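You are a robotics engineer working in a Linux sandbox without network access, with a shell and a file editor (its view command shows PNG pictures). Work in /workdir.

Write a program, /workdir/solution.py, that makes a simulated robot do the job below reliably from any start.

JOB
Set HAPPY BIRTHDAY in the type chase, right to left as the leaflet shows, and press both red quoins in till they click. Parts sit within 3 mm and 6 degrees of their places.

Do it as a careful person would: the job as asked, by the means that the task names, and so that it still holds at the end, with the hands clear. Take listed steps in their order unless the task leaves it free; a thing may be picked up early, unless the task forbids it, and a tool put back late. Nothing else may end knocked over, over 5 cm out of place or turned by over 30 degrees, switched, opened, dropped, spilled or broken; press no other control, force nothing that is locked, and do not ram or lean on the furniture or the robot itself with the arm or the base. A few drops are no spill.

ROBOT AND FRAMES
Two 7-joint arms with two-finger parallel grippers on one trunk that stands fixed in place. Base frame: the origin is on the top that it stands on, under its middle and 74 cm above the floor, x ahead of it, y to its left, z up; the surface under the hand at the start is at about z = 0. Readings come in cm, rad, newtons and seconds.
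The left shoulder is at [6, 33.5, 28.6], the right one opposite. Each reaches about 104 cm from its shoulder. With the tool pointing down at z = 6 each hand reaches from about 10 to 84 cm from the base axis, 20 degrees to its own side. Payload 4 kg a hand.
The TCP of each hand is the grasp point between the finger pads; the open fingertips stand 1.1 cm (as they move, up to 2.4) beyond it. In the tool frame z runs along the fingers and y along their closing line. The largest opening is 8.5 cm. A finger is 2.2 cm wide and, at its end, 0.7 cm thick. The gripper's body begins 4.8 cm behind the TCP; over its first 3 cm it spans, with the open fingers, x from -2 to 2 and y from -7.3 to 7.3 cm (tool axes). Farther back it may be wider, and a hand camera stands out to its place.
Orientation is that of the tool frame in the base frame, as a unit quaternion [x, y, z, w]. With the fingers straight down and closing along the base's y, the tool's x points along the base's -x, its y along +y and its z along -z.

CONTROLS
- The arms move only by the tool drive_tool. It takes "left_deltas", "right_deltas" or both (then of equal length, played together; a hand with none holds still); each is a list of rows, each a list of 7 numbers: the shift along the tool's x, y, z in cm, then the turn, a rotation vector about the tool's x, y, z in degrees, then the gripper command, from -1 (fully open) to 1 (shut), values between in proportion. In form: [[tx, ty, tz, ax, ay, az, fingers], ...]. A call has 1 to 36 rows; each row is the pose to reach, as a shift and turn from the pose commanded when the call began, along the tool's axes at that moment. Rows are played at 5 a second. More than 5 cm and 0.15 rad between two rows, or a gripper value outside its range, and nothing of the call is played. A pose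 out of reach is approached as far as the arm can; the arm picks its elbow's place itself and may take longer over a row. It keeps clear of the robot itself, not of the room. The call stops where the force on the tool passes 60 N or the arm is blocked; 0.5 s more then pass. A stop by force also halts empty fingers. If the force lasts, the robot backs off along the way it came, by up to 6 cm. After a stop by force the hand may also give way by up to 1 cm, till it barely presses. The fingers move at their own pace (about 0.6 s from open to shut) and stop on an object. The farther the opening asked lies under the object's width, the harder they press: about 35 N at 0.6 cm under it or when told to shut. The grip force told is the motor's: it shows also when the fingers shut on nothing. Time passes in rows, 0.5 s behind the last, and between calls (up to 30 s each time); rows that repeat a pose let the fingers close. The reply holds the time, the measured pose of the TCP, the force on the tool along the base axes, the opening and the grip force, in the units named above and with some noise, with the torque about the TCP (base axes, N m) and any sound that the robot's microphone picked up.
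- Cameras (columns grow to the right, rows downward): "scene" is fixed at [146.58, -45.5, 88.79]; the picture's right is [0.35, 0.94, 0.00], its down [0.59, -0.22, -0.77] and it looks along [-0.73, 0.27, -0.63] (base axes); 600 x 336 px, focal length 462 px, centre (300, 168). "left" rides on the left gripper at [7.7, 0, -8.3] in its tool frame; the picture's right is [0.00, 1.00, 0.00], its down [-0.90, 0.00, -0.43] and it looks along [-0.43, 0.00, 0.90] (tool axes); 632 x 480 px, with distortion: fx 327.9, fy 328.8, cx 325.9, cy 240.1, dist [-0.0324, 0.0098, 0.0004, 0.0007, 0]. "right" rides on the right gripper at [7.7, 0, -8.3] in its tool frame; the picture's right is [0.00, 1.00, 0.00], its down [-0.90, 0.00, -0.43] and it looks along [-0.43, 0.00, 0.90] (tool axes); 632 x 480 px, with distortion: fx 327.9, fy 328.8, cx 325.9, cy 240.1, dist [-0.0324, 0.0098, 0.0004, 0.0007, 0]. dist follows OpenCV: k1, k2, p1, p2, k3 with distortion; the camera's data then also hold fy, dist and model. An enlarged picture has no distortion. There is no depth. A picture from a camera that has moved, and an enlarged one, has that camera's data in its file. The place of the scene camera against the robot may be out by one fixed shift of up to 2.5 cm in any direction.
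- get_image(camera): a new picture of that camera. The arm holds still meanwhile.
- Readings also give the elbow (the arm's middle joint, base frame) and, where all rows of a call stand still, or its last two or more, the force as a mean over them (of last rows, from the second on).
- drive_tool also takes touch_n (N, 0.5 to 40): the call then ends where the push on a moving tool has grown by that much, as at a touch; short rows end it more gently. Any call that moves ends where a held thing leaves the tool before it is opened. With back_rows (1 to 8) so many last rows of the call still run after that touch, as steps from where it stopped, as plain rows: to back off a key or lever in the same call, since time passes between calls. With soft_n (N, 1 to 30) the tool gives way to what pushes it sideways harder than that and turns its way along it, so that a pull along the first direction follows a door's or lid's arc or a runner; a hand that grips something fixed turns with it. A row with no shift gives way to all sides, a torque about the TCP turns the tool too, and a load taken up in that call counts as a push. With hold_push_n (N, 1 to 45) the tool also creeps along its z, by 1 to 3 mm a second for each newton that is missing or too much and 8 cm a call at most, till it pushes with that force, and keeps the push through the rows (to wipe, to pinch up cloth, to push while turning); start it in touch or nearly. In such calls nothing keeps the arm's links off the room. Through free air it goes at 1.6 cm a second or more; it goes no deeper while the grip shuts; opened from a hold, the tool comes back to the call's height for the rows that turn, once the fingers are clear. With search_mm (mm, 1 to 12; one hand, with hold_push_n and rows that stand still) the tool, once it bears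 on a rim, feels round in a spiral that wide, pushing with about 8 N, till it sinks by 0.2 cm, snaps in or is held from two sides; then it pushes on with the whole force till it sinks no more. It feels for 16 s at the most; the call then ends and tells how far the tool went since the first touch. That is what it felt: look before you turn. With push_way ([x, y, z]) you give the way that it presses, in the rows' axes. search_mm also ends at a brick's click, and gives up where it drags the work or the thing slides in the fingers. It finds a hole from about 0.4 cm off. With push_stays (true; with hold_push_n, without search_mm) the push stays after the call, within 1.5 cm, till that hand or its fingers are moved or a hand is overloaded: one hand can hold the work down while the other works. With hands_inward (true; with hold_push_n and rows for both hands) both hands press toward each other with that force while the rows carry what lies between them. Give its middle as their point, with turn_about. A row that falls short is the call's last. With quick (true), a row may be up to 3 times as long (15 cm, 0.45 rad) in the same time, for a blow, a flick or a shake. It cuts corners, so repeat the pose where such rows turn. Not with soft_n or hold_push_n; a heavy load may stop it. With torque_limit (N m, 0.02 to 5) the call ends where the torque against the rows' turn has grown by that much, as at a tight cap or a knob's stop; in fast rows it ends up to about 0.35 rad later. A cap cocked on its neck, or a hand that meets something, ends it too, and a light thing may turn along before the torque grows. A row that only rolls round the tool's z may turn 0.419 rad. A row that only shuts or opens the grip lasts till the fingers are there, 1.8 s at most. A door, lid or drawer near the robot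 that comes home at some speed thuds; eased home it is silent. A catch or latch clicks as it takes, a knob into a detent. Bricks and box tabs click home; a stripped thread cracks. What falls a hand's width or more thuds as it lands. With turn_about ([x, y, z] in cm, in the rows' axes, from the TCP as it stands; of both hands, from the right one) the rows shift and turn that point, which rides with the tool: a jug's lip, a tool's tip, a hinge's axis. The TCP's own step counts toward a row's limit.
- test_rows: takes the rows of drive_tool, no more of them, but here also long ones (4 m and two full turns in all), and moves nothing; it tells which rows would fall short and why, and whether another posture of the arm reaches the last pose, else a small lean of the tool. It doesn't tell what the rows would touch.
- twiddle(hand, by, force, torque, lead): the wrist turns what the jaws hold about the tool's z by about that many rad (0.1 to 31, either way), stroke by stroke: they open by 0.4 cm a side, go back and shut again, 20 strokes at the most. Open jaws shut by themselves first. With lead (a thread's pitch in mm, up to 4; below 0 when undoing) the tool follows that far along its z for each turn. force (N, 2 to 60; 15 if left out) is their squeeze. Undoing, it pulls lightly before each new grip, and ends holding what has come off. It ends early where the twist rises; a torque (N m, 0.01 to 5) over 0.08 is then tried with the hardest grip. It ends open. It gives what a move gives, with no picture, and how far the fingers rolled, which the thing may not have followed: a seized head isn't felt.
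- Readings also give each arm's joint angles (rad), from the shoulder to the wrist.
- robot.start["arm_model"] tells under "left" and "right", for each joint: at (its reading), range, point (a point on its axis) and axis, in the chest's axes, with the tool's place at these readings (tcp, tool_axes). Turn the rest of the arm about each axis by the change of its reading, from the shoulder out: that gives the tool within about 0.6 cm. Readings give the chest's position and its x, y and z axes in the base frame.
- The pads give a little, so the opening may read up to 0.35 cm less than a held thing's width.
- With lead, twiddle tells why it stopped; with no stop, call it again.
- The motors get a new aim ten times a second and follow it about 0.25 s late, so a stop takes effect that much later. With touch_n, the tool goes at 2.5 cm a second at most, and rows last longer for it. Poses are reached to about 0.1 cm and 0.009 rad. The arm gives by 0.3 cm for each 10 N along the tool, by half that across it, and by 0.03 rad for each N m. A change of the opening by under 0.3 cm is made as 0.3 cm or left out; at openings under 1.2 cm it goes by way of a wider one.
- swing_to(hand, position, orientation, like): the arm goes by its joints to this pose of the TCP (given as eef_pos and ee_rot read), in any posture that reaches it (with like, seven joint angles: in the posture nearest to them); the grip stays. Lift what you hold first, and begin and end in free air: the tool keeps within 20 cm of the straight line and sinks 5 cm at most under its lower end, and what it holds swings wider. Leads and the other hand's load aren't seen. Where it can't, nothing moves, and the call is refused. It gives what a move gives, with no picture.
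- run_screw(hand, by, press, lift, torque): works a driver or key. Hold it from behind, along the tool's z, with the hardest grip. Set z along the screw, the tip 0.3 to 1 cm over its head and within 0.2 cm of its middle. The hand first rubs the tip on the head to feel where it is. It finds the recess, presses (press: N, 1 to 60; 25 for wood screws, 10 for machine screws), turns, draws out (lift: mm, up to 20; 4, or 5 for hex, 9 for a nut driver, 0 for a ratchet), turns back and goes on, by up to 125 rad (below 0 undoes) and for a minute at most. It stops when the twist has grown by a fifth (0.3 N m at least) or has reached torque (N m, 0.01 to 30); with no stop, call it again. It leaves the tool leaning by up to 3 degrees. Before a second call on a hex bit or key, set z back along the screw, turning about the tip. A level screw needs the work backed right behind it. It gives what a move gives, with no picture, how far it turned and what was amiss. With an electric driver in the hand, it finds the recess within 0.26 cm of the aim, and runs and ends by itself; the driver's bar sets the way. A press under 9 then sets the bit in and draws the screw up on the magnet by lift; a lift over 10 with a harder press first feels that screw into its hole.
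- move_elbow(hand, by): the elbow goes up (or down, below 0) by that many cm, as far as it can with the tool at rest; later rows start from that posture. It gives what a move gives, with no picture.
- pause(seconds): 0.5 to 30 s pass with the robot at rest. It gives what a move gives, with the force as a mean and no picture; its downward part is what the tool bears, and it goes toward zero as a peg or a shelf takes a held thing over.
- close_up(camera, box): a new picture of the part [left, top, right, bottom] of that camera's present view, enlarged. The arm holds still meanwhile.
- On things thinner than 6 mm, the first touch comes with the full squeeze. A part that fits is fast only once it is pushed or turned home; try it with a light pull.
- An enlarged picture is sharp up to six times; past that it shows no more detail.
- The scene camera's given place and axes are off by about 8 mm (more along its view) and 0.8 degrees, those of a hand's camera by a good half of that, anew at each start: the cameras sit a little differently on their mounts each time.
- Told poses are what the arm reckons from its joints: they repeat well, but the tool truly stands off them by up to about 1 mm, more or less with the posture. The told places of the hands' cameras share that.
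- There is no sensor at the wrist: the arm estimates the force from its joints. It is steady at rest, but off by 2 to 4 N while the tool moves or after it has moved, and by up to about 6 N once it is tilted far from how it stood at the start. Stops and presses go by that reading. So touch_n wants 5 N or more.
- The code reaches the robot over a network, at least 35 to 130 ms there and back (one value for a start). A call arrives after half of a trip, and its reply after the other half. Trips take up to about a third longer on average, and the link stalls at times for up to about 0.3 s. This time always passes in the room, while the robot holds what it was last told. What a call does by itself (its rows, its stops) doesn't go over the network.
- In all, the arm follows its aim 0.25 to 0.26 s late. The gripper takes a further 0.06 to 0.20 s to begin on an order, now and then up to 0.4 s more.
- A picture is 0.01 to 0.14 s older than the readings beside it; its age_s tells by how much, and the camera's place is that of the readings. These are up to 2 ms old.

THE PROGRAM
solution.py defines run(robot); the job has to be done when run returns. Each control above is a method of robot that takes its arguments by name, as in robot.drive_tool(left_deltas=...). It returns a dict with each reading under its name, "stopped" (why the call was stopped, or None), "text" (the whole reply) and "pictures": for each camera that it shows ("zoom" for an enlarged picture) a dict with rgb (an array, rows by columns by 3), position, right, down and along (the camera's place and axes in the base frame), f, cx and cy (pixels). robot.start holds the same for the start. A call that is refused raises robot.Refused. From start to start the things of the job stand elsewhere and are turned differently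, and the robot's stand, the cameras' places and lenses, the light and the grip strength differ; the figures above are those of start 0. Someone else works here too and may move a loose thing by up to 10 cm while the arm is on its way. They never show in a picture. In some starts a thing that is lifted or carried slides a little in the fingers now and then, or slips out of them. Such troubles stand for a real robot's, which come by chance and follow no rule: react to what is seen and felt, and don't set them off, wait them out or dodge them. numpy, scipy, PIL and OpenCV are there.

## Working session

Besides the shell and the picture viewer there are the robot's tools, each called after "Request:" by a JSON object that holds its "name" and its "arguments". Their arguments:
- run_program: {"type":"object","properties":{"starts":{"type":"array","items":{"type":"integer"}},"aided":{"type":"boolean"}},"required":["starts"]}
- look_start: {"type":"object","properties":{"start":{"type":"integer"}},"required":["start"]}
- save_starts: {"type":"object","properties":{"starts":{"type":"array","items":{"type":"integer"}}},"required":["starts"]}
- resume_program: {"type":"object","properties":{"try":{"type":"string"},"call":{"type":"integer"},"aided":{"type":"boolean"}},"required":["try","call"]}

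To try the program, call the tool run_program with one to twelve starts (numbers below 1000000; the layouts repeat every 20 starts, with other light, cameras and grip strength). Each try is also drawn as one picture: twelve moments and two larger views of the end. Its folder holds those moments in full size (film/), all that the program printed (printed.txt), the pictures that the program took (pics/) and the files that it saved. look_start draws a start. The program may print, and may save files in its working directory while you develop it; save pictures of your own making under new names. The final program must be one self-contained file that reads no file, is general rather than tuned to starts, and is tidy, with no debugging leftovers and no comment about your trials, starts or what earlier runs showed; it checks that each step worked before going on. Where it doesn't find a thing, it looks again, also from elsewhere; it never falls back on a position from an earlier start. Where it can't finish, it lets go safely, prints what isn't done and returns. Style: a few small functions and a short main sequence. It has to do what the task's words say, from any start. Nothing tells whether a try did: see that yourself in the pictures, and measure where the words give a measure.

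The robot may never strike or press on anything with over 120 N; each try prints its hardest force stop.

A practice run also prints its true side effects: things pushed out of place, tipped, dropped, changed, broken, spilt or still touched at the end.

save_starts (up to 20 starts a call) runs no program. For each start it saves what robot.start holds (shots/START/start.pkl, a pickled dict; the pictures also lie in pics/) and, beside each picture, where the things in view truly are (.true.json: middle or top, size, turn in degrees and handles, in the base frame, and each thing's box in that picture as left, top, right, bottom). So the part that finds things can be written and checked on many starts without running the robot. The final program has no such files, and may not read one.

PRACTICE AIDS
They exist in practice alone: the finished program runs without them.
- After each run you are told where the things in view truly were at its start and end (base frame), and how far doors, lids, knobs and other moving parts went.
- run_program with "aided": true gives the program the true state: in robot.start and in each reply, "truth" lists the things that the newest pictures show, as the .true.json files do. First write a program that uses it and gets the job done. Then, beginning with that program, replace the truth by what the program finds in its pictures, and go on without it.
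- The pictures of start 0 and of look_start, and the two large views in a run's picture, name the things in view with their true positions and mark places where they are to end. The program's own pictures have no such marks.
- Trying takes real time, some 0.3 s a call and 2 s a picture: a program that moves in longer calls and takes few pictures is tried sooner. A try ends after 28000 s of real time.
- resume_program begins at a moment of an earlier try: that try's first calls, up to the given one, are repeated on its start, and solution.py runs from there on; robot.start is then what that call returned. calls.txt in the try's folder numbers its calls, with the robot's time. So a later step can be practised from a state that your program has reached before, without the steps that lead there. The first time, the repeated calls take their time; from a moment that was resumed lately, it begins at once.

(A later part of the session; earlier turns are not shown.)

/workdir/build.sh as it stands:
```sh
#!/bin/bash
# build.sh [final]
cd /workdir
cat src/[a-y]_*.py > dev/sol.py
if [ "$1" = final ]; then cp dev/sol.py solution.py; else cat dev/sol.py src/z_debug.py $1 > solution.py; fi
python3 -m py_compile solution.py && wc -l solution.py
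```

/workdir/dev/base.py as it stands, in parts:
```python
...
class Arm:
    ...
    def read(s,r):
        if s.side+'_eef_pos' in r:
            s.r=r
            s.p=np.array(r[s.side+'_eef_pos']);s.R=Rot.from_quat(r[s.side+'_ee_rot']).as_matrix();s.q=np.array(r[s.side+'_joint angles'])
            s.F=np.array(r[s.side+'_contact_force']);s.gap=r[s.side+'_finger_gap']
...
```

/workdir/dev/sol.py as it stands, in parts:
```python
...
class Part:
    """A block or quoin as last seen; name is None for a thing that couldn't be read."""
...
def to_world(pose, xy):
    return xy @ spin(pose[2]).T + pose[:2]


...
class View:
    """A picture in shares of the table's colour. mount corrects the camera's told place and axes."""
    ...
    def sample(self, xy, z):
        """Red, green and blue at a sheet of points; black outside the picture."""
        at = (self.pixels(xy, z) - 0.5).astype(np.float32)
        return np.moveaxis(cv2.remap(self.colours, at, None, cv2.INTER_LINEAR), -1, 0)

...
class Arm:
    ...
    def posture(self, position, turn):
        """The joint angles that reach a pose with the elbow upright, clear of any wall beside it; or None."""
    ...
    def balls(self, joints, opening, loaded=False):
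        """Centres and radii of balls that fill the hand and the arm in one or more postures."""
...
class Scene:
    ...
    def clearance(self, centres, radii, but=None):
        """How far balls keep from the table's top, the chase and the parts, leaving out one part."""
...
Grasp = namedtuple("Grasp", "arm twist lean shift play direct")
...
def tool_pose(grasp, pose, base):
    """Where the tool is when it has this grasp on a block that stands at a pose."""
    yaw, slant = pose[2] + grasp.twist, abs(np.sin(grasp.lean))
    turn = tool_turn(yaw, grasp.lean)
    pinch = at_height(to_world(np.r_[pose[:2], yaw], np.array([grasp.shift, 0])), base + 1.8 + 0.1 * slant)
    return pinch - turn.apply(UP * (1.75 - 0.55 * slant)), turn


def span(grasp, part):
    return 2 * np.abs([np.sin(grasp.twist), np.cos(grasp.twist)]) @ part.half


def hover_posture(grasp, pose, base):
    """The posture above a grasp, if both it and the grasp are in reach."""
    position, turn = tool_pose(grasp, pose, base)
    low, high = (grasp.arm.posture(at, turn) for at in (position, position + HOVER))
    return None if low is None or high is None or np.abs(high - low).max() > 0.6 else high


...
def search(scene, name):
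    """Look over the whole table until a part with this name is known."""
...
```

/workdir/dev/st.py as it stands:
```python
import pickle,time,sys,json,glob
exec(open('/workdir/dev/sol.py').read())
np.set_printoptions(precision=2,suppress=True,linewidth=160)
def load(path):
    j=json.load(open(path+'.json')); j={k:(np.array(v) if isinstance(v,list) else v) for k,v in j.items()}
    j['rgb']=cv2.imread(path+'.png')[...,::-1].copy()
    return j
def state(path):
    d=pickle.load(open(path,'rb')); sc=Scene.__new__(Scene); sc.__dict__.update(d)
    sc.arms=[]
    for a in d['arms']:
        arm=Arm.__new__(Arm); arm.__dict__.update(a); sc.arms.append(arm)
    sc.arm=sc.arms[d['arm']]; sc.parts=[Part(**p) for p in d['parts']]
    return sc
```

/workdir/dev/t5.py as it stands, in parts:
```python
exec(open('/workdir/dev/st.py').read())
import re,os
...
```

View /workdir/view/a.png

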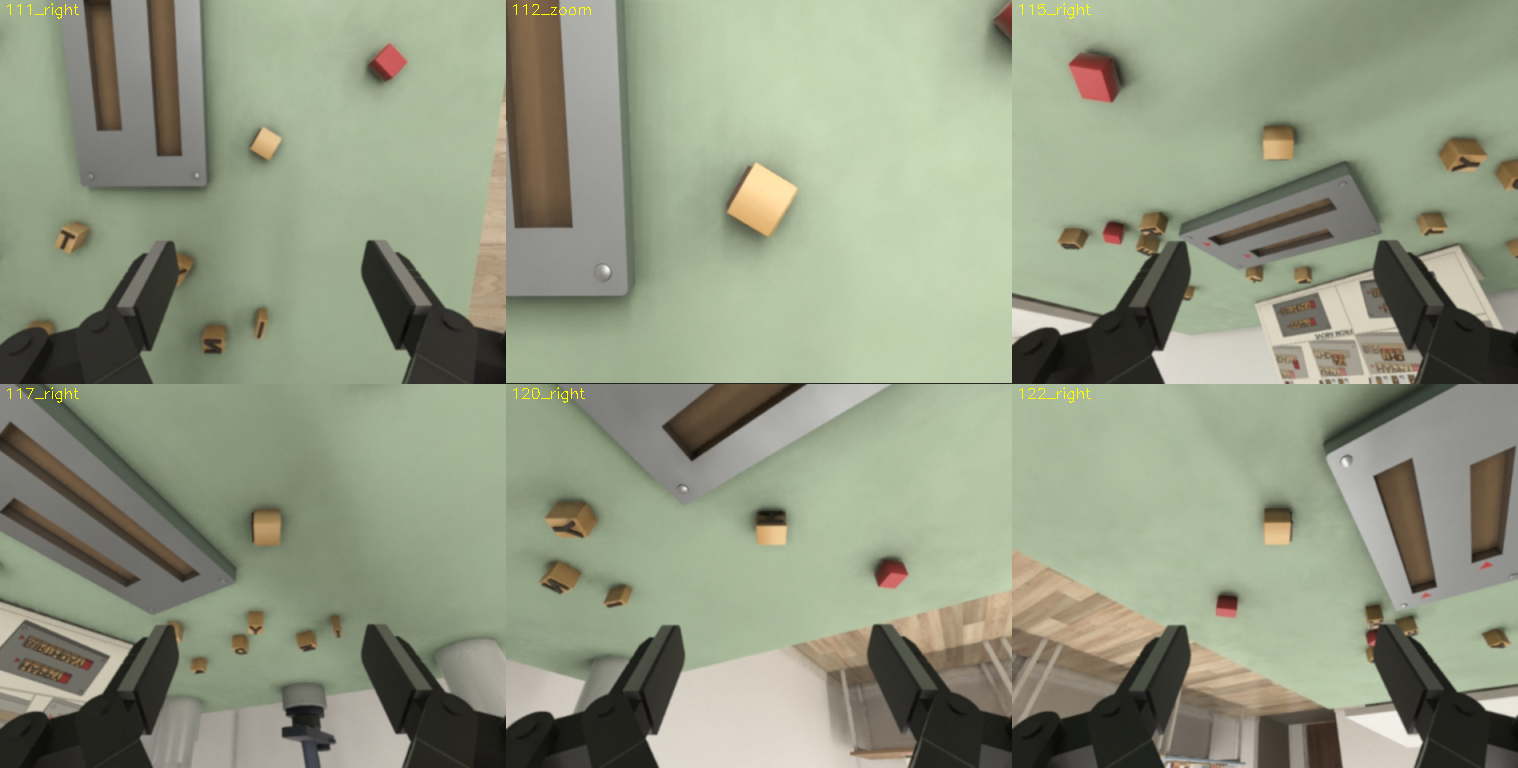

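```bash
cd /workdir; ./build.sh >/dev/null; grep -c . runs/020_start1/calls.txt; awk '{print $4}' runs/020_start1/calls.txt | sort | uniq -c; sed -n 60,72p runs/020_start1/calls.txt
cat > dev/t1.py <<'EOF'
exec(open('/workdir/dev/st.py').read())
sc=state('/workdir/runs/020_start1/state73.pkl')
arm=sc.arms[0]
stray=Part(None,np.r_[48.06,-18.04,np.radians(59.04)],0.0,half=np.array([1.2,1.325]))
for k,n in enumerate((115,117,120,122)):
    view=View(load(f'/workdir/runs/020_start1/pics/{n}_right'),arm.mount)
    way=stray.pose[2]+k*np.pi/2
    out, wide = np.roll(stray.half, k)
    across, z = np.meshgrid(np.linspace(-0.6, 0.6, 9) * wide, np.linspace(0.45, 1.3, 5))
    xy = to_world(np.r_[stray.pose[:2], way], np.stack([np.full_like(across, out), across], -1))
    r,g,b=view.sample(xy,z)
    print(k,'eye',view.eye); print(r); print(r/b)
sc.parts=[p for p in sc.parts]
for tw in np.arange(4)*np.pi/2:
    shift = np.abs([np.cos(tw), np.sin(tw)]) @ stray.half - 0.45
    gs=[Grasp(a, tw + back, np.radians(lean), shift * np.cos(back), 1.2, False) for a, (back, lean) in itertools.product(sc.arms, ((0, -30), (np.pi, 60)))]
    for g in gs:
        for base in (-0.7,-0.3,0,0.8):
            p=replace(stray,base=base)
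            h=hover_posture(g,p.pose,p.base)
            j=g.arm.posture(*tool_pose(g,p.pose,p.base))
            print(np.degrees(tw),g.arm.side,np.degrees(g.lean),base,h is not None, None if j is None else [round(sc.clearance(*g.arm.balls(j,span(g,p)+pl)),2) for pl in (1.2,-0.2)])
EOF
python3 dev/t1.py
```

```text
2159
    140 close_up
   1037 drive_tool
    379 get_image
      7 pause
    567 swing_to
     29 test_rows
60 86.5 s swing_to
61 87.8 s drive_tool
62 87.9 s get_image
63 88.1 s close_up
64 88.5 s test_rows
65 89.5 s drive_tool
66 90.5 s drive_tool
67 92.3 s drive_tool
68 93.3 s drive_tool
69 94.5 s drive_tool
70 100.2 s swing_to
71 100.4 s test_rows
72 102.6 s drive_tool
0 eye [ 40.96 -30.67  17.67]
[[1.42 1.42 1.4  1.38 1.37 1.33 1.3  1.27 1.24]
 [1.41 1.41 1.41 1.39 1.35 1.33 1.3  1.27 1.24]
 [1.41 1.41 1.4  1.39 1.36 1.33 1.3  1.27 1.24]
 [1.41 1.41 1.4  1.39 1.35 1.33 1.3  1.27 1.24]
 [1.41 1.41 1.4  1.39 1.36 1.33 1.3  1.27 1.23]]
[[1.51 1.5  1.51 1.54 1.59 1.65 1.7  1.75 1.78]
 [1.52 1.51 1.51 1.54 1.6  1.65 1.7  1.74 1.78]
 [1.52 1.52 1.51 1.54 1.58 1.65 1.69 1.75 1.77]
 [1.53 1.51 1.51 1.54 1.59 1.66 1.69 1.74 1.78]
 [1.53 1.52 1.52 1.53 1.58 1.65 1.69 1.74 1.79]]
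1 eye [ 60.85 -25.18  17.63]
[[1.26 1.25 1.23 1.25 1.25 1.25 1.23 1.23 1.24]
 [1.22 1.22 1.22 1.23 1.22 1.22 1.21 1.21 1.22]
 [1.2  1.2  1.2  1.2  1.2  1.2  1.2  1.2  1.19]
 [1.18 1.18 1.16 1.17 1.17 1.17 1.16 1.16 1.16]
 [1.15 1.15 1.15 1.14 1.14 1.14 1.13 1.13 1.13]]
[[1.68 1.67 1.68 1.66 1.66 1.66 1.68 1.69 1.66]
 [1.71 1.71 1.71 1.7  1.72 1.72 1.74 1.74 1.73]
 [1.77 1.75 1.76 1.74 1.76 1.75 1.77 1.77 1.75]
 [1.81 1.8  1.8  1.8  1.8  1.8  1.83 1.81 1.8 ]
 [1.84 1.83 1.83 1.83 1.83 1.81 1.84 1.86 1.84]]
2 eye [55.32 -5.33 17.67]
[[1.28 1.3  1.33 1.35 1.38 1.41 1.42 1.44 1.44]
 [1.28 1.29 1.33 1.35 1.39 1.41 1.42 1.44 1.44]
 [1.27 1.29 1.33 1.35 1.39 1.41 1.43 1.43 1.43]
 [1.27 1.29 1.33 1.35 1.38 1.41 1.42 1.44 1.44]
 [1.26 1.29 1.33 1.35 1.38 1.41 1.42 1.44 1.44]]
[[1.73 1.7  1.65 1.61 1.55 1.51 1.48 1.45 1.45]
 [1.74 1.7  1.64 1.63 1.54 1.5  1.47 1.44 1.46]
 [1.74 1.7  1.65 1.62 1.54 1.5  1.47 1.46 1.46]
 [1.75 1.71 1.66 1.61 1.55 1.51 1.47 1.45 1.45]
 [1.74 1.69 1.64 1.59 1.53 1.5  1.46 1.45 1.44]]
3 eye [ 35.48 -10.83  17.64]
[[1.32 1.33 1.33 1.34 1.33 1.33 1.33 1.34 1.33]
 [1.35 1.34 1.35 1.34 1.35 1.34 1.35 1.35 1.35]
 [1.37 1.35 1.36 1.35 1.36 1.35 1.36 1.36 1.35]
 [1.36 1.36 1.36 1.36 1.36 1.37 1.36 1.35 1.35]
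 [1.37 1.36 1.36 1.36 1.36 1.36 1.36 1.35 1.35]]
[[1.46 1.45 1.46 1.45 1.45 1.45 1.46 1.45 1.45]
 [1.44 1.43 1.43 1.43 1.43 1.43 1.43 1.43 1.42]
 [1.41 1.42 1.41 1.42 1.41 1.42 1.41 1.41 1.41]
 [1.41 1.41 1.42 1.42 1.42 1.41 1.42 1.42 1.42]
 [1.41 1.42 1.43 1.43 1.43 1.43 1.43 1.44 1.44]]
0.0 right -29.999999999999996 -0.7 False [np.float64(-0.08), np.float64(-0.08)]
0.0 right -29.999999999999996 -0.3 False [np.float64(0.32), np.float64(0.32)]
0.0 right -29.999999999999996 0 False [np.float64(0.62), np.float64(0.62)]
0.0 right -29.999999999999996 0.8 False [np.float64(1.42), np.float64(1.42)]
0.0 right 59.99999999999999 -0.7 True [np.float64(-0.25), np.float64(-0.25)]
0.0 right 59.99999999999999 -0.3 True [np.float64(0.15), np.float64(0.15)]
0.0 right 59.99999999999999 0 True [np.float64(0.45), np.float64(0.45)]
0.0 right 59.99999999999999 0.8 True [np.float64(1.25), np.float64(1.25)]
0.0 left -29.999999999999996 -0.7 False None
0.0 left -29.999999999999996 -0.3 False None
0.0 left -29.999999999999996 0 False None
0.0 left -29.999999999999996 0.8 False None
0.0 left 59.99999999999999 -0.7 False None
0.0 left 59.99999999999999 -0.3 False None
0.0 left 59.99999999999999 0 False None
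0.0 left 59.99999999999999 0.8 False None
90.0 right -29.999999999999996 -0.7 True [np.float64(-0.08), np.float64(-0.08)]
90.0 right -29.999999999999996 -0.3 True [np.float64(0.32), np.float64(0.32)]
90.0 right -29.999999999999996 0 True [np.float64(0.62), np.float64(0.62)]
90.0 right -29.999999999999996 0.8 True [np.float64(1.42), np.float64(1.42)]
90.0 right 59.99999999999999 -0.7 True [np.float64(-0.25), np.float64(-0.25)]
90.0 right 59.99999999999999 -0.3 True [np.float64(0.15), np.float64(0.15)]
90.0 right 59.99999999999999 0 True [np.float64(0.45), np.float64(0.45)]
90.0 right 59.99999999999999 0.8 True [np.float64(1.25), np.float64(1.25)]
90.0 left -29.999999999999996 -0.7 False None
90.0 left -29.999999999999996 -0.3 False None
90.0 left -29.999999999999996 0 False None
90.0 left -29.999999999999996 0.8 False None
90.0 left 59.99999999999999 -0.7 False None
90.0 left 59.99999999999999 -0.3 False None
90.0 left 59.99999999999999 0 False None
90.0 left 59.99999999999999 0.8 False None
180.0 right -29.999999999999996 -0.7 True [np.float64(-0.08), np.float64(-0.08)]
180.0 right -29.999999999999996 -0.3 True [np.float64(0.32), np.float64(0.32)]
180.0 right -29.999999999999996 0 True [np.float64(0.62), np.float64(0.62)]
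180.0 right -29.999999999999996 0.8 True [np.float64(1.42), np.float64(1.42)]
180.0 right 59.99999999999999 -0.7 False None
180.0 right 59.99999999999999 -0.3 False None
180.0 right 59.99999999999999 0 False None
180.0 right 59.99999999999999 0.8 False None
180.0 left -29.999999999999996 -0.7 True [np.float64(-0.08), np.float64(-0.08)]
180.0 left -29.999999999999996 -0.3 True [np.float64(0.32), np.float64(0.32)]
180.0 left -29.999999999999996 0 True [np.float64(0.62), np.float64(0.62)]
180.0 left -29.999999999999996 0.8 True [np.float64(1.42), np.float64(1.42)]
180.0 left 59.99999999999999 -0.7 True [np.float64(-0.25), np.float64(-0.25)]
180.0 left 59.99999999999999 -0.3 True [np.float64(0.15), np.float64(0.15)]
180.0 left 59.99999999999999 0 True [np.float64(0.45), np.float64(0.45)]
180.0 left 59.99999999999999 0.8 True [np.float64(1.25), np.float64(1.25)]
270.0 right -29.999999999999996 -0.7 True [np.float64(-0.08), np.float64(-0.08)]
270.0 right -29.999999999999996 -0.3 True [np.float64(0.32), np.float64(0.32)]
270.0 right -29.999999999999996 0 True [np.float64(0.62), np.float64(0.62)]
270.0 right -29.999999999999996 0.8 True [np.float64(1.42), np.float64(1.42)]
270.0 right 59.99999999999999 -0.7 True [np.float64(-0.25), np.float64(-0.25)]
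270.0 right 59.99999999999999 -0.3 True [np.float64(0.15), np.float64(0.15)]
270.0 right 59.99999999999999 0 True [np.float64(0.45), np.float64(0.45)]
270.0 right 59.99999999999999 0.8 True [np.float64(1.25), np.float64(1.25)]
270.0 left -29.999999999999996 -0.7 True [np.float64(-0.08), np.float64(-0.08)]
270.0 left -29.999999999999996 -0.3 True [np.float64(0.32), np.float64(0.32)]
270.0 left -29.999999999999996 0 True [np.float64(0.62), np.float64(0.62)]
270.0 left -29.999999999999996 0.8 True [np.float64(1.42), np.float64(1.42)]
270.0 left 59.99999999999999 -0.7 True [np.float64(-0.25), np.float64(-0.25)]
270.0 left 59.99999999999999 -0.3 True [np.float64(0.15), np.float64(0.15)]
270.0 left 59.99999999999999 0 True [np.float64(0.45), np.float64(0.45)]
270.0 left 59.99999999999999 0.8 True [np.float64(1.25), np.float64(1.25)]
```

```bash
cd /workdir; grep -n "TROUBLE no way" runs/020_start1/log.txt | head -2; awk 'NR>=3085 && NR<=3135' runs/020_start1/log.txt | cut -c1-220; cat > dev/t2.py <<'EOF'
exec(open('/workdir/dev/st.py').read())
sc=state(sys.argv[1])
print(sc.lines, sc.chase, sc.leaflet)
for p in sc.parts: print(p)
print(np.array(sc.tried))
EOF
python3 dev/t2.py runs/020_start1/state2111.pkl
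```

```text
2870:[2111 3776.5  2676] TROUBLE no way was found to take the A [53.75 -8.86  9.28]
2910:[2117 3813.3  2738] TROUBLE no way was found to take the A [59.59 -8.61 17.01]
[2140 3985.4  3033] < stray_at None  TRUE [('h block', [55.9, -8.8, 2.0], 0.0, 0), ('b block', [62.2, -8.8, 2.0], 0.0, 0), ('i block', [60.8, -8.8, 2.0], 0.0, 0), ('r block', [59.4, -8.8, 2.0], 0.0, 0), ('t block', [57.7
[2140 3985.4  3033] > inspect  [55.14 -5.98 -0.  ]
[2140 3985.4  3033] > aim_camera  [55.14 -5.98 -0.  ] 26
[2141 3987.6  3034]     swing r [59.67 -8.6  17.01] err [-0.04  0.08 -0.01] q [ 0.31  0.92 -0.03  0.89 -0.17  1.51  2.31] gap 8.5 F [ 0.  -0.7 -1.6]
[2142 3987.6  3035] < measure_chase True [55.14 -5.99] -0.06 
[2142 3987.6  3035]   verify H[59.85 -3.16  0.09]b0.8m0.12 [0.04 0.03 0.  ]
[2142 3987.6  3035]   verify A[57.89 -3.14  0.06]b0.8m0.13 [0.01 0.04 0.  ]
[2142 3987.6  3035]   verify P[56.04 -3.19  0.74]b0.8m0.14 [ 0.01 -0.    0.01]
[2142 3987.6  3035]   verify P[54.36 -3.13  1.63]b0.8m0.17 [-0.05  0.05  0.03]
[2142 3987.6  3035]   verify Y[52.55 -3.17  0.41]b0.8m0.08 [-0.07  0.01  0.01]
[2142 3987.6  3035]   verify B[62.37 -8.76  0.14]b0.8m0.11 [0.04 0.03 0.  ]
[2142 3987.6  3035]   verify I[60.98 -8.7   0.05]b0.8m0.16 [0.  0.1 0. ]
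[2142 3987.6  3035]   verify R[59.58 -8.74  0.29]b0.8m0.19 [-0.06  0.05  0.01]
[2142 3987.6  3035]   verify T[57.85 -8.73  0.16]b0.8m0.12 [0.04 0.06 0.  ]
[2142 3987.6  3035]   verify H[56.03 -8.72  0.01]b0.8m0.17 [-0.02  0.06  0.  ]
[2142 3987.6  3035]   verify D[54.12 -8.73 -0.59]b0.8m0.13 [-0.02  0.05 -0.01]
[2142 3987.6  3035] < stray_at None  TRUE [('h block', [55.9, -8.8, 2.0], 0.0, 0), ('a block', [57.8, -3.2, 2.0], 0.0, 0), ('p block', [55.9, -3.2, 2.0], 0.0, 0), ('p block', [54.2, -3.2, 2.0], 0.0, 0), ('t block', [57.7
[2142 3987.6  3035] > bring 
[2142 3987.6  3035] > approach  A
[2142 3987.6  3085] < hover_over None 
[2142 3987.6  3085] TROUBLE no way was found to take the A [59.63 -8.52 17.  ]
[2142 3987.6  3085] > back_off 
[2143 4018.6  3100]     drive r [59.67 -8.6  17.01] at [-0.01  0.04 -0.03] F [-0.3 -0.8 -1.6] gap 8.5  
[2143 4018.6  3100] > take_stock  ([59.63 -8.52 17.  ] [55.14 -5.99 -0.  ])
[2143 4018.6  3100] > inspect  [59.63 -8.52 17.  ]
[2143 4018.6  3100] > aim_camera  [59.63 -8.52 17.  ] 26
[2144 4020.5  3101]     swing r [ 64.16 -11.14  17.01] err [-0.03  0.04 -0.07] q [ 0.26  1.04 -0.03  0.63 -0.16  1.65  2.35] gap 8.5 F [-0.5  0.  -0.6]
[2145 4020.5  3102] < measure_chase True [55.14 -5.98] -0.04 
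[2145 4020.5  3102]   verify H[59.85 -3.16 -0.27]b0.8m0.13 [ 0.05  0.03 -0.  ]
[2145 4020.5  3102]   verify A[57.9  -3.12 -0.27]b0.8m0.08 [ 0.01  0.07 -0.  ]
[2145 4020.5  3102]   verify P[56.04 -3.18  2.38]b0.8m0.14 [0.01 0.01 0.04]
[2145 4020.5  3102]   verify P[54.37 -3.14  0.41]b0.8m0.12 [-0.05  0.04  0.01]
[2145 4020.5  3102]   verify Y[52.54 -3.16  0.22]b0.8m0.05 [-0.08  0.02  0.  ]
[2145 4020.5  3102]   verify B[62.35 -8.74  1.33]b0.8m0.19 [0.02 0.05 0.02]
[2145 4020.5  3102]   verify I[60.98 -8.7   0.87]b0.8m0.18 [0.   0.08 0.02]
[2145 4020.5  3102]   verify R[59.57 -8.73  0.58]b0.8m0.25 [-0.07  0.06  0.01]
[2145 4020.5  3102]   verify T[57.82 -8.71  0.19]b0.8m0.14 [0.01 0.07 0.  ]
[2145 4020.5  3102]   verify H[56.04 -8.74 -0.32]b0.8m0.14 [-0.02  0.04 -0.  ]
[2145 4020.5  3102]   verify D[54.12 -8.74  0.41]b0.8m0.12 [-0.02  0.04  0.01]
[2145 4020.5  3102] < stray_at None  TRUE [('h block', [55.9, -8.8, 2.0], 0.0, 0), ('b block', [62.2, -8.8, 2.0], 0.0, 0), ('i block', [60.8, -8.8, 2.0], 0.0, 0), ('r block', [59.4, -8.8, 2.0], 0.0, 0), ('t block', [57.7
[2145 4020.5  3102] > inspect  [55.14 -5.99 -0.  ]
[2145 4020.5  3102] > aim_camera  [55.14 -5.99 -0.  ] 26
[2146 4022.8  3104]     swing r [59.67 -8.6  17.01] err [0.03 0.02 0.  ] q [ 0.32  0.92 -0.01  0.89 -0.18  1.51  2.32] gap 8.5 F [-0.4 -1.4 -0.8]
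[2147 4022.8  3105] < measure_chase True [55.17 -5.98] -0.02 
[2147 4022.8  3105]   verify H[59.87 -3.15  0.12]b0.8m0.12 [0.03 0.03 0.  ]
[2147 4022.8  3105]   verify A[57.92 -3.14  0.2 ]b0.8m0.12 [0.01 0.04 0.  ]
[2147 4022.8  3105]   verify P[56.07 -3.18  1.05]b0.8m0.15 [ 0.   -0.    0.02]
[2147 4022.8  3105]   verify P[54.39 -3.12  1.06]b0.8m0.17 [-0.06  0.05  0.02]
[2147 4022.8  3105]   verify Y[52.58 -3.17  0.09]b0.8m0.09 [-0.07  0.01  0.  ]
[2147 4022.8  3105]   verify B[62.4  -8.75  0.54]b0.8m0.10 [0.04 0.03 0.01]
[2147 4022.8  3105]   verify I[61.01 -8.67  0.11]b0.8m0.17 [-0.   0.1  0. ]
[[np.float64(4.663041453056936), np.float64(2.7409731603915666), np.float64(0.8918228710406496), np.float64(-0.7282108791090823), np.float64(-2.521520253509571), np.float64(-4.710760126754788)], [np.float64(7.190653591009717), np.float64(5.839696745083477), np.float64(4.504361818073537), np.float64(2.6682318486567893), np.float64(0.9164496720087508), np.float64(-0.998183267264062)]] [55.1  -5.98  0.  ] [54.5  26.5   0.21]
Part(name='A', pose=array([59.05,  9.03,  4.72]), base=0.0, misfit=np.float64(0.02094849324188724), half=array([1.02, 1.2 ]))
Part(name='A', pose=array([59.05,  9.03,  4.72]), base=0.0, misfit=np.float64(0.021157968733538125), half=array([1.02, 1.2 ]))
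Part(name='A', pose=array([59.05,  9.03,  4.72]), base=0.0, misfit=np.float64(0.020632743968343206), half=array([1.02, 1.2 ]))
Part(name='A', pose=array([59.05,  9.03,  4.72]), base=0.0, misfit=np.float64(0.020846277044981203), half=array([1.02, 1.2 ]))
Part(name='Y', pose=array([65.58,  4.05, -0.01]), base=0.0, misfit=np.float64(0.023592465946344034), half=array([0.97, 1.2 ]))
Part(name='E', pose=array([ 72.34, -11.85,   0.03]), base=0.0, misfit=np.float64(0.03985229204908589), half=array([0.75, 1.2 ]))
Part(name='quoin', pose=array([ 73.5 , -16.18,   2.27]), base=0.0, misfit=np.float64(0.002761783087892964), half=array([0.97, 1.17]))
Part(name='N', pose=array([ 26.37, -12.22,   3.13]), base=0.0, misfit=np.float64(0.04718498660406328), half=array([0.98, 1.2 ]))
[]
```

```bash
cd /workdir; grep -n "TROUBLE the B" runs/020_start4/log.txt | head -1; grep -v "  drive " runs/020_start4/log.txt | awk '/^\[ 5[0-9][0-9]/' | cut -c1-220 | head -90; python3 dev/t2.py runs/020_start4/state602.pkl
```

```text
807:[ 602  977.2   695] TROUBLE the B couldn't be taken upright [ 40.04 -22.01   8.4 ]
[ 500  846.4   588] < read_block quoin[ 14.11 -16.22  71.56]b0.0m0.00 
[ 501  846.4   588] < approach (G(left tw0 ln0 sh-0.25 pl1.1 direct) quoin[ 14.11 -16.22  71.56]b0.0m0.00) 
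[ 506  852.7   592] > set_part  G(left tw0 ln0 sh-0.25 pl1.1 direct)
[ 507  862.1   601]     swing l [31.75 -5.05  9.15] err [ 0.03  0.05 -0.01] q [ 0.99  0.61  0.03  1.77 -0.03  0.75 -2.52] gap 2.4 F [-0.6  1.6 -1.7]
[ 508  862.1   601] < measure_chase True [ 29.15 -10.04] 270.06 HELD quoin off [-0.05  0.02 -0.02] yaw 90.0 tilt 0
[ 511  867.0   606] < lower_into_slot -4.62 asked -4.62 sideways -0.12
[ 514  869.1   608] < set_part None ends [-5.62  8.08]
[ 514  869.1   608] > press_quoin  0
[ 521  876.2   613]   TEXT drive_tool ['heard: snap']
[ 522  877.3   614] > bring 
[ 522  877.3   614] > approach  B
[ 523  877.3   615]   REFUSED swing_to left [ 34.58 -29.51   8.35] it found no way there; nothing moved
[ 523  877.3   615]     swing l [31.94 -4.96 10.1 ] err [-0.    0.    0.02] q [ 1.01  0.6   0.07  1.76 -0.05  0.78 -2.49] gap 0.0 F [ 1.9 -0.4 -1.5]
[ 524  877.3   615]   REFUSED swing_to left [ 34.58 -29.51   8.35] it found no way there; nothing moved
[ 524  877.3   615]     swing l [31.94 -4.96 10.1 ] err [-0.    0.    0.02] q [ 1.01  0.6   0.07  1.76 -0.05  0.78 -2.49] gap 0.0 F [ 1.9 -0.4 -1.5]
[ 525  877.3   615]   REFUSED swing_to left [ 34.58 -29.51   8.35] it found no way there; nothing moved
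[ 525  877.3   615]     swing l [31.94 -4.96 10.1 ] err [-0.    0.    0.02] q [ 1.01  0.6   0.07  1.76 -0.05  0.78 -2.49] gap 0.0 F [ 1.9 -0.4 -1.5]
[ 526  877.3   615]   REFUSED swing_to left [ 34.58 -29.51   8.35] it found no way there; nothing moved
[ 526  877.3   615]     swing l [31.94 -4.96 10.1 ] err [-0.    0.    0.02] q [ 1.01  0.6   0.07  1.76 -0.05  0.78 -2.49] gap 0.0 F [ 1.9 -0.4 -1.5]
[ 527  893.3   625]     swing l [38. 28. 44.] err [-0.05  0.    0.01] q [ 0.14  0.03 -0.02  1.41  0.    1.7   2.59] gap 0.0 F [ 0.9  0.5 -1.6]
[ 528  897.7   628]     swing r [ 34.66 -29.15   8.35] err [-0.05 -0.05 -0.02] q [ 0.08  0.38 -0.06  2.33  0.05  0.43  2.75] gap 3.41 F [1.  0.4 0.3]
[ 529  898.6   629] < hover_over (G(right tw270 ln0 sh0.00 pl1.2 fetch) B[ 34.66 -29.15  77.73]b0.0m0.03) 
[ 531  898.6   630] < read_block B[ 34.68 -29.2   77.69]b0.0m0.05 
[ 531  898.6   630] < read_block A[ 39.72 -28.13 143.48]b0.0m0.24 
[ 532  898.6   631] < approach (G(right tw270 ln0 sh0.00 pl1.2 fetch) B[ 34.68 -29.2   77.69]b0.0m0.05) 
[ 537  905.1   635] > put_down 
[ 538  906.5   637]     swing r [ 40.   -22.     8.35] err [0.   0.01 0.02] q [ 0.31  0.47 -0.    2.11  0.    0.55  2.62] gap 1.76 F [ 0.9 -1.9 -1.5]
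[ 542  911.5   641] > approach  B
[ 543  915.6   644]     swing r [ 38. -28.  44.] err [0.   0.02 0.01] q [ 0.16  0.02  0.01  1.41 -0.    1.7   2.6 ] gap 3.12 F [ 1.8 -0.6 -1.7]
[ 544  915.6   644]   REFUSED swing_to left [ 39.92 -22.36   8.35] it found no way there; nothing moved
[ 544  915.6   644]     swing l [38. 28. 44.] err [-0.05  0.    0.01] q [ 0.14  0.03 -0.02  1.41  0.    1.7   2.59] gap 0.0 F [ 0.9  0.5 -1.6]
[ 545  915.6   644]   REFUSED swing_to left [ 39.92 -22.36   8.35] it found no way there; nothing moved
[ 545  915.6   644]     swing l [38. 28. 44.] err [-0.05  0.    0.01] q [ 0.14  0.03 -0.02  1.41  0.    1.7   2.59] gap 0.0 F [ 0.9  0.5 -1.6]
[ 546  915.6   644]   REFUSED swing_to left [ 39.92 -22.36   8.35] it found no way there; nothing moved
[ 546  915.6   644]     swing l [38. 28. 44.] err [-0.05  0.    0.01] q [ 0.14  0.03 -0.02  1.41  0.    1.7   2.59] gap 0.0 F [ 0.9  0.5 -1.6]
[ 547  915.6   644]   REFUSED swing_to left [ 39.92 -22.36   8.35] it found no way there; nothing moved
[ 547  915.6   644]     swing l [38. 28. 44.] err [-0.05  0.    0.01] q [ 0.14  0.03 -0.02  1.41  0.    1.7   2.59] gap 0.0 F [ 0.9  0.5 -1.6]
[ 548  920.2   647]     swing r [ 40.   -22.     8.35] err [ 0.02  0.04 -0.06] q [ 0.3   0.48 -0.02  2.11  0.01  0.55  2.61] gap 3.12 F [ 3.1 -1.8 -0.5]
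[ 549  921.2   648] < hover_over (G(right tw270 ln0 sh0.00 pl1.2 fetch) B[ 40.   -22.    77.69]b0.0m1.00) 
[ 551  921.2   649] < read_block B[ 39.95 -21.94  77.51]b0.0m0.05 
[ 552  921.2   649] < approach (G(right tw270 ln0 sh0.00 pl1.2 fetch) B[ 39.95 -21.94  77.51]b0.0m0.05) 
[ 557  927.3   653] > put_down 
[ 558  928.1   654]     swing r [ 40.   -22.     8.35] err [0.01 0.02 0.01] q [ 0.3   0.47 -0.01  2.11  0.01  0.56  2.61] gap 1.76 F [ 1.2 -0.5 -0.8]
[ 562  933.1   658] > approach  B
[ 563  937.2   661]     swing r [ 38. -28.  44.] err [ 0.03 -0.03  0.06] q [0.17 0.03 0.02 1.4  0.   1.71 2.59] gap 3.12 F [ 1.8 -1.4 -2.5]
[ 564  937.2   661]   REFUSED swing_to left [ 39.92 -22.36   8.35] it found no way there; nothing moved
[ 564  937.2   661]     swing l [38. 28. 44.] err [-0.05  0.    0.01] q [ 0.14  0.03 -0.02  1.41  0.    1.7   2.59] gap 0.0 F [ 0.9  0.5 -1.6]
[ 565  937.2   661]   REFUSED swing_to left [ 39.92 -22.36   8.35] it found no way there; nothing moved
[ 565  937.2   661]     swing l [38. 28. 44.] err [-0.05  0.    0.01] q [ 0.14  0.03 -0.02  1.41  0.    1.7   2.59] gap 0.0 F [ 0.9  0.5 -1.6]
[ 566  937.2   661]   REFUSED swing_to left [ 39.92 -22.36   8.35] it found no way there; nothing moved
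[ 566  937.2   661]     swing l [38. 28. 44.] err [-0.05  0.    0.01] q [ 0.14  0.03 -0.02  1.41  0.    1.7   2.59] gap 0.0 F [ 0.9  0.5 -1.6]
[ 567  937.2   661]   REFUSED swing_to left [ 39.92 -22.36   8.35] it found no way there; nothing moved
[ 567  937.2   661]     swing l [38. 28. 44.] err [-0.05  0.    0.01] q [ 0.14  0.03 -0.02  1.41  0.    1.7   2.59] gap 0.0 F [ 0.9  0.5 -1.6]
[ 568  941.8   664]     swing r [ 40.   -22.     8.35] err [ 0.02  0.   -0.04] q [ 0.3   0.48 -0.02  2.11  0.01  0.56  2.6 ] gap 3.12 F [ 1.9 -0.1 -0.9]
[ 569  942.8   665] < hover_over (G(right tw270 ln0 sh0.00 pl1.2 fetch) B[ 40.   -22.    77.51]b0.0m1.00) 
[ 571  942.8   667] < read_block B[ 40.03 -21.94  77.68]b0.0m0.05 
[ 572  942.8   667] < approach (G(right tw270 ln0 sh0.00 pl1.2 fetch) B[ 40.03 -21.94  77.68]b0.0m0.05) 
[ 577  949.2   672] > put_down 
[ 578  950.0   672]     swing r [ 40.   -22.     8.35] err [-0.02 -0.05  0.  ] q [ 0.3   0.47 -0.01  2.11  0.01  0.56  2.61] gap 1.76 F [ 1.3  1.1 -1.5]
[ 582  955.0   677] > approach  B
[ 583  959.1   679]     swing r [ 38. -28.  44.] err [-0.04  0.01  0.01] q [ 0.16  0.02  0.01  1.41 -0.    1.7   2.59] gap 3.12 F [ 1.4 -0.1 -0.8]
[ 584  959.1   679]   REFUSED swing_to left [ 39.92 -22.36   8.35] it found no way there; nothing moved
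[ 584  959.1   679]     swing l [38. 28. 44.] err [-0.05  0.    0.01] q [ 0.14  0.03 -0.02  1.41  0.    1.7   2.59] gap 0.0 F [ 0.9  0.5 -1.6]
[ 585  959.1   679]   REFUSED swing_to left [ 39.92 -22.36   8.35] it found no way there; nothing moved
[ 585  959.1   679]     swing l [38. 28. 44.] err [-0.05  0.    0.01] q [ 0.14  0.03 -0.02  1.41  0.    1.7   2.59] gap 0.0 F [ 0.9  0.5 -1.6]
[ 586  959.1   680]   REFUSED swing_to left [ 39.92 -22.36   8.35] it found no way there; nothing moved
[ 586  959.1   680]     swing l [38. 28. 44.] err [-0.05  0.    0.01] q [ 0.14  0.03 -0.02  1.41  0.    1.7   2.59] gap 0.0 F [ 0.9  0.5 -1.6]
[ 587  959.1   680]   REFUSED swing_to left [ 39.92 -22.36   8.35] it found no way there; nothing moved
[ 587  959.1   680]     swing l [38. 28. 44.] err [-0.05  0.    0.01] q [ 0.14  0.03 -0.02  1.41  0.    1.7   2.59] gap 0.0 F [ 0.9  0.5 -1.6]
[ 588  963.8   683]     swing r [ 40.   -22.     8.35] err [ 0.03 -0.01 -0.06] q [ 0.31  0.47 -0.    2.11  0.01  0.56  2.61] gap 3.12 F [ 1.6 -0.2  1.3]
[ 589  964.7   684] < hover_over (G(right tw270 ln0 sh0.00 pl1.2 fetch) B[ 40.   -22.    77.68]b0.0m1.00) 
[ 591  964.7   685] < read_block B[ 40.1  -21.95  77.84]b0.0m0.06 
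[ 591  964.7   685] < read_block A[ 39.75 -28.09 143.33]b0.0m0.03 
[ 592  964.7   686] < approach (G(right tw270 ln0 sh0.00 pl1.2 fetch) B[ 40.1  -21.95  77.84]b0.0m0.06) 
[ 597  971.5   690] > put_down 
[ 598  972.2   691]     swing r [ 40.   -22.     8.35] err [ 0.   -0.01  0.04] q [ 0.31  0.47 -0.    2.11  0.01  0.56  2.61] gap 1.76 F [ 2.2 -0.5 -1.3]
[[np.float64(4.6398965832998655), np.float64(2.7648721090105113), np.float64(0.8967146958454282), np.float64(-0.7502647079694319), np.float64(-2.6403769064435774), np.float64(-4.620188453221789)], []] [ 29.15 -10.04   4.71] [60.   -3.5   4.68]
Part(name='R', pose=array([  8.68, -11.53,  -0.07]), base=0.0, misfit=np.float64(0.029035449347456294), half=array([0.89, 1.2 ]))
Part(name='D', pose=array([16.31, 16.26,  2.5 ]), base=0.0, misfit=np.float64(0.040917796099098076), half=array([0.95, 1.2 ]))
Part(name='N', pose=array([22.93, 18.71,  4.69]), base=0.0, misfit=np.float64(0.039251977853951674), half=array([0.98, 1.2 ]))
Part(name='I', pose=array([16.27, 27.32,  2.81]), base=0.0, misfit=np.float64(0.02438652112855141), half=array([0.5, 1.2]))
Part(name='T', pose=array([34.89, 11.32,  5.56]), base=0.0, misfit=np.float64(0.02538994252716445), half=array([0.84, 1.2 ]))
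Part(name='E', pose=array([ 23.11, -27.16,   4.75]), base=0.0, misfit=np.float64(0.05600207582233956), half=array([0.75, 1.2 ]))
Part(name='quoin', pose=array([ 14.27, -28.8 ,   1.24]), base=0.0, misfit=np.float64(0.0026056369793694256), half=array([0.97, 1.17]))
Part(name='H', pose=array([ 43.87, -15.94,   0.8 ]), base=0.0, misfit=np.float64(0.03866723720811075), half=array([0.92, 1.2 ]))
Part(name='H', pose=array([ 43.88, -15.93,   0.8 ]), base=0.0, misfit=np.float64(0.03852535027347941), half=array([0.92, 1.2 ]))
Part(name='A', pose=array([ 39.75, -28.09,   2.5 ]), base=0.0, misfit=np.float64(0.02896764720408681), half=array([1.02, 1.2 ]))
Part(name=None, pose=array([40.37, -7.47,  0.  ]), base=0.0, misfit=1.0, half=array([1.4, 1.4]))
Part(name='B', pose=array([ 40.  , -22.  ,  -4.92]), base=0.0, misfit=1.0, half=array([0.88, 1.2 ]))
[]
```

```bash
cd /workdir; cat > dev/t3.py <<'EOF'
import re,glob,numpy as np,matplotlib
EOF
python3 dev/t3.py 2>&1 | tail -1; cat > dev/t3.py <<'EOF'
import re,glob,numpy as np,cv2
ok,bad=[],[]
for f in glob.glob('/workdir/runs/0[12]*/log.txt'):
    prev=False
    for l in open(f):
        m=re.search(r'REFUSED swing_to (\w+) \[([^\]]*)\] (.*)',l)
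        if m:
            p=np.array(m[2].split(),float); bad.append((*(p*[1,1 if m[1]=='left' else -1,1]),m[3][:60],f.split('/')[-2])); prev=True; continue
        m=re.search(r'swing (\w) \[([^\]]*)\]',l)
        if m and not prev:
            p=np.array(m[2].split(),float); ok.append(p*[1,1 if m[1]=='l' else -1,1])
        prev=False
ok=np.array(ok)
seen=set()
for b in bad:
    k=tuple(np.round(b[:3]))
    if k not in seen: seen.add(k); print(np.round(b[:3],1),b[3],b[4])
im=np.full((700,700,3),255,np.uint8)
P=lambda p:(int(350-p[1]*6),int(650-p[0]*6))
for p in ok: cv2.circle(im,P(p),2,(0,160,0),-1)
for b in bad: cv2.circle(im,P(b),3,(0,0,255),1)
for y in range(-50,51,10): cv2.line(im,P((0,y)),P((100,y)),(200,200,200),1); cv2.putText(im,str(y),P((-4,y+2)),0,.4,(0,0,0))
for x in range(0,101,10): cv2.line(im,P((x,-50)),P((x,50)),(200,200,200),1); cv2.putText(im,str(x),P((x,56)),0,.4,(0,0,0))
cv2.imwrite('/workdir/view/a.png',im)
EOF
python3 dev/t3.py | head -70
```

```text
ModuleNotFoundError: No module named 'matplotlib'
[ 31.9 -22.4  19.8] it found no way there; nothing moved 019_start17
[ 31.8 -22.7  19.8] it found no way there; nothing moved 019_start17
[ 37.4 -19.   20.8] it found no way there; nothing moved 019_start17
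[ 47.6 -17.6   7.6] it found no way there; nothing moved 020_start10
[ 44.9 -21.3  13.5] it found no way there; nothing moved 020_start10
[44.8 19.2 25.2] it found no way there; nothing moved 020_start10
[ 39.5 -11.9  13.5] it found no way there; nothing moved 020_start4
[ 34.6 -29.5   8.4] it found no way there; nothing moved 020_start4
[ 39.9 -22.4   8.4] it found no way there; nothing moved 020_start4
[ 28.2 -31.7  19.8] it found no way there; nothing moved 018_start16
[ 31.2 -23.6  22.8] it found no way there; nothing moved 018_start16
[ 28.6 -32.1  19.8] it found no way there; nothing moved 018_start16
[ 31.6 -24.1  22.9] it found no way there; nothing moved 018_start16
[ 31.2 -27.3  19. ] it found no way there; nothing moved 018_start16
[ 30.1 -25.9  23.5] it found no way there; nothing moved 018_start16
[ 9.4 23.7 17.7] it found no way there; nothing moved 018_start16
[  9.4 -23.7  17.7] it found no way there; nothing moved 018_start16
[ 10.5 -28.   17.7] it found no way there; nothing moved 018_start16
[  2.  -27.6  19.8] it found no way there; nothing moved 018_start16
[ 53.5 -28.   17.7] it found no way there; nothing moved 018_start16
[ 26.2 -30.5  19. ] it found no way there; nothing moved 018_start16
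[ 18.4 -34.5  38.6] it found no way there; nothing moved 018_start16
[ 26.3 -40.6  17.7] it found no way there; nothing moved 018_start16
[  4.6 -43.6  19. ] it found no way there; nothing moved 018_start16
[  2.  -39.5  17.7] it found no way there; nothing moved 018_start16
[  6.3 -40.6  17.7] it found no way there; nothing moved 018_start16
[ 25.8 -32.   24.6] it found no way there; nothing moved 018_start16
[  9.5 -35.1  12.3] it found no way there; nothing moved 018_start16
[  2.  -33.   12.3] it found no way there; nothing moved 018_start16
[ 19.  -37.6  19.2] it found no way there; nothing moved 018_start16
[  6.2 -44.4  41. ] it found no way there; nothing moved 018_start16
[  2.  -43.5  17.7] it found no way there; nothing moved 018_start16
[ 31.2 -50.   38.2] it found no way there; nothing moved 018_start16
[ 28.9 -50.   38.1] it found no way there; nothing moved 018_start16
[ 29.9 -50.2  38.2] it found no way there; nothing moved 018_start16
[ 21.8 -31.6  19.8] it found no way there; nothing moved 018_start16
[ 27.2 -52.   37.9] it found no way there; nothing moved 018_start16
[ 22.  -39.5  17.7] it found no way there; nothing moved 018_start16
[ 38.8 -29.4  25.7] it found no way there; nothing moved 018_start16
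[  6.3 -40.6  39.8] it found no way there; nothing moved 018_start16
[ 17.  -27.1   8.4] it found no way there; nothing moved 017_start4
[ 14.5 -28.6   8.4] it found no way there; nothing moved 017_start4
[ 14.4 -28.9   8.4] it found no way there; nothing moved 017_start4
[ 15.4 -27.2  13.2] it found no way there; nothing moved 017_start4
[69.3 18.6  7.7] it found no way there; nothing moved 020_start7
[ 56.4 -18.6  13.5] it found no way there; nothing moved 020_start1
[ 57.6 -20.   29.1] it found no way there; nothing moved 020_start1
[ 42.2 -18.5  19.8] it found no way there; nothing moved 018_start5
[ 42.  -18.6  19.8] it found no way there; nothing moved 018_start5
[ 42.6 -18.5  19.8] it found no way there; nothing moved 018_start5
[ 42.7 -18.6  19.8] it found no way there; nothing moved 018_start5
[ 41.2 -17.1  24.6] it found no way there; nothing moved 018_start5
[ 37.9 -21.4  19. ] it found no way there; nothing moved 018_start5
[ 39.5 -18.   24. ] it found no way there; nothing moved 018_start5
[ 34.  -31.1  19. ] it found no way there; nothing moved 018_start5
[ 36.5 -31.8  19. ] it found no way there; nothing moved 018_start5
[ 32.2 -21.1  19.8] it found no way there; nothing moved 018_start11
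[ 32.6 -21.1  19.8] it found no way there; nothing moved 018_start11
[ 32.2 -18.7  23.4] it found no way there; nothing moved 018_start11
[ 16.4 -24.   19.8] it found no way there; nothing moved 018_start11
[ 17.2 -30.5   8.4] it found no way there; nothing moved 018_start11
[ 36.7 -24.6   8.4] it found no way there; nothing moved 018_start11
[ -1.8 -15.2  19. ] it found no way there; nothing moved 018_start11
[ 41.8 -22.6  19.8] it found no way there; nothing moved 019_start10
[ 41.6 -22.5  19.8] it found no way there; nothing moved 019_start10
[ 42.5 -20.6  24.2] it found no way there; nothing moved 019_start10
[ 42.7 -20.8  24.2] it found no way there; nothing moved 019_start10
[ 42.5 -20.5  24.2] it found no way there; nothing moved 019_start10
[ 42.1 -21.9   8.4] it found no way there; nothing moved 019_start10
[ 42.8 -20.9  14.7] it found no way there; nothing moved 019_start10
```

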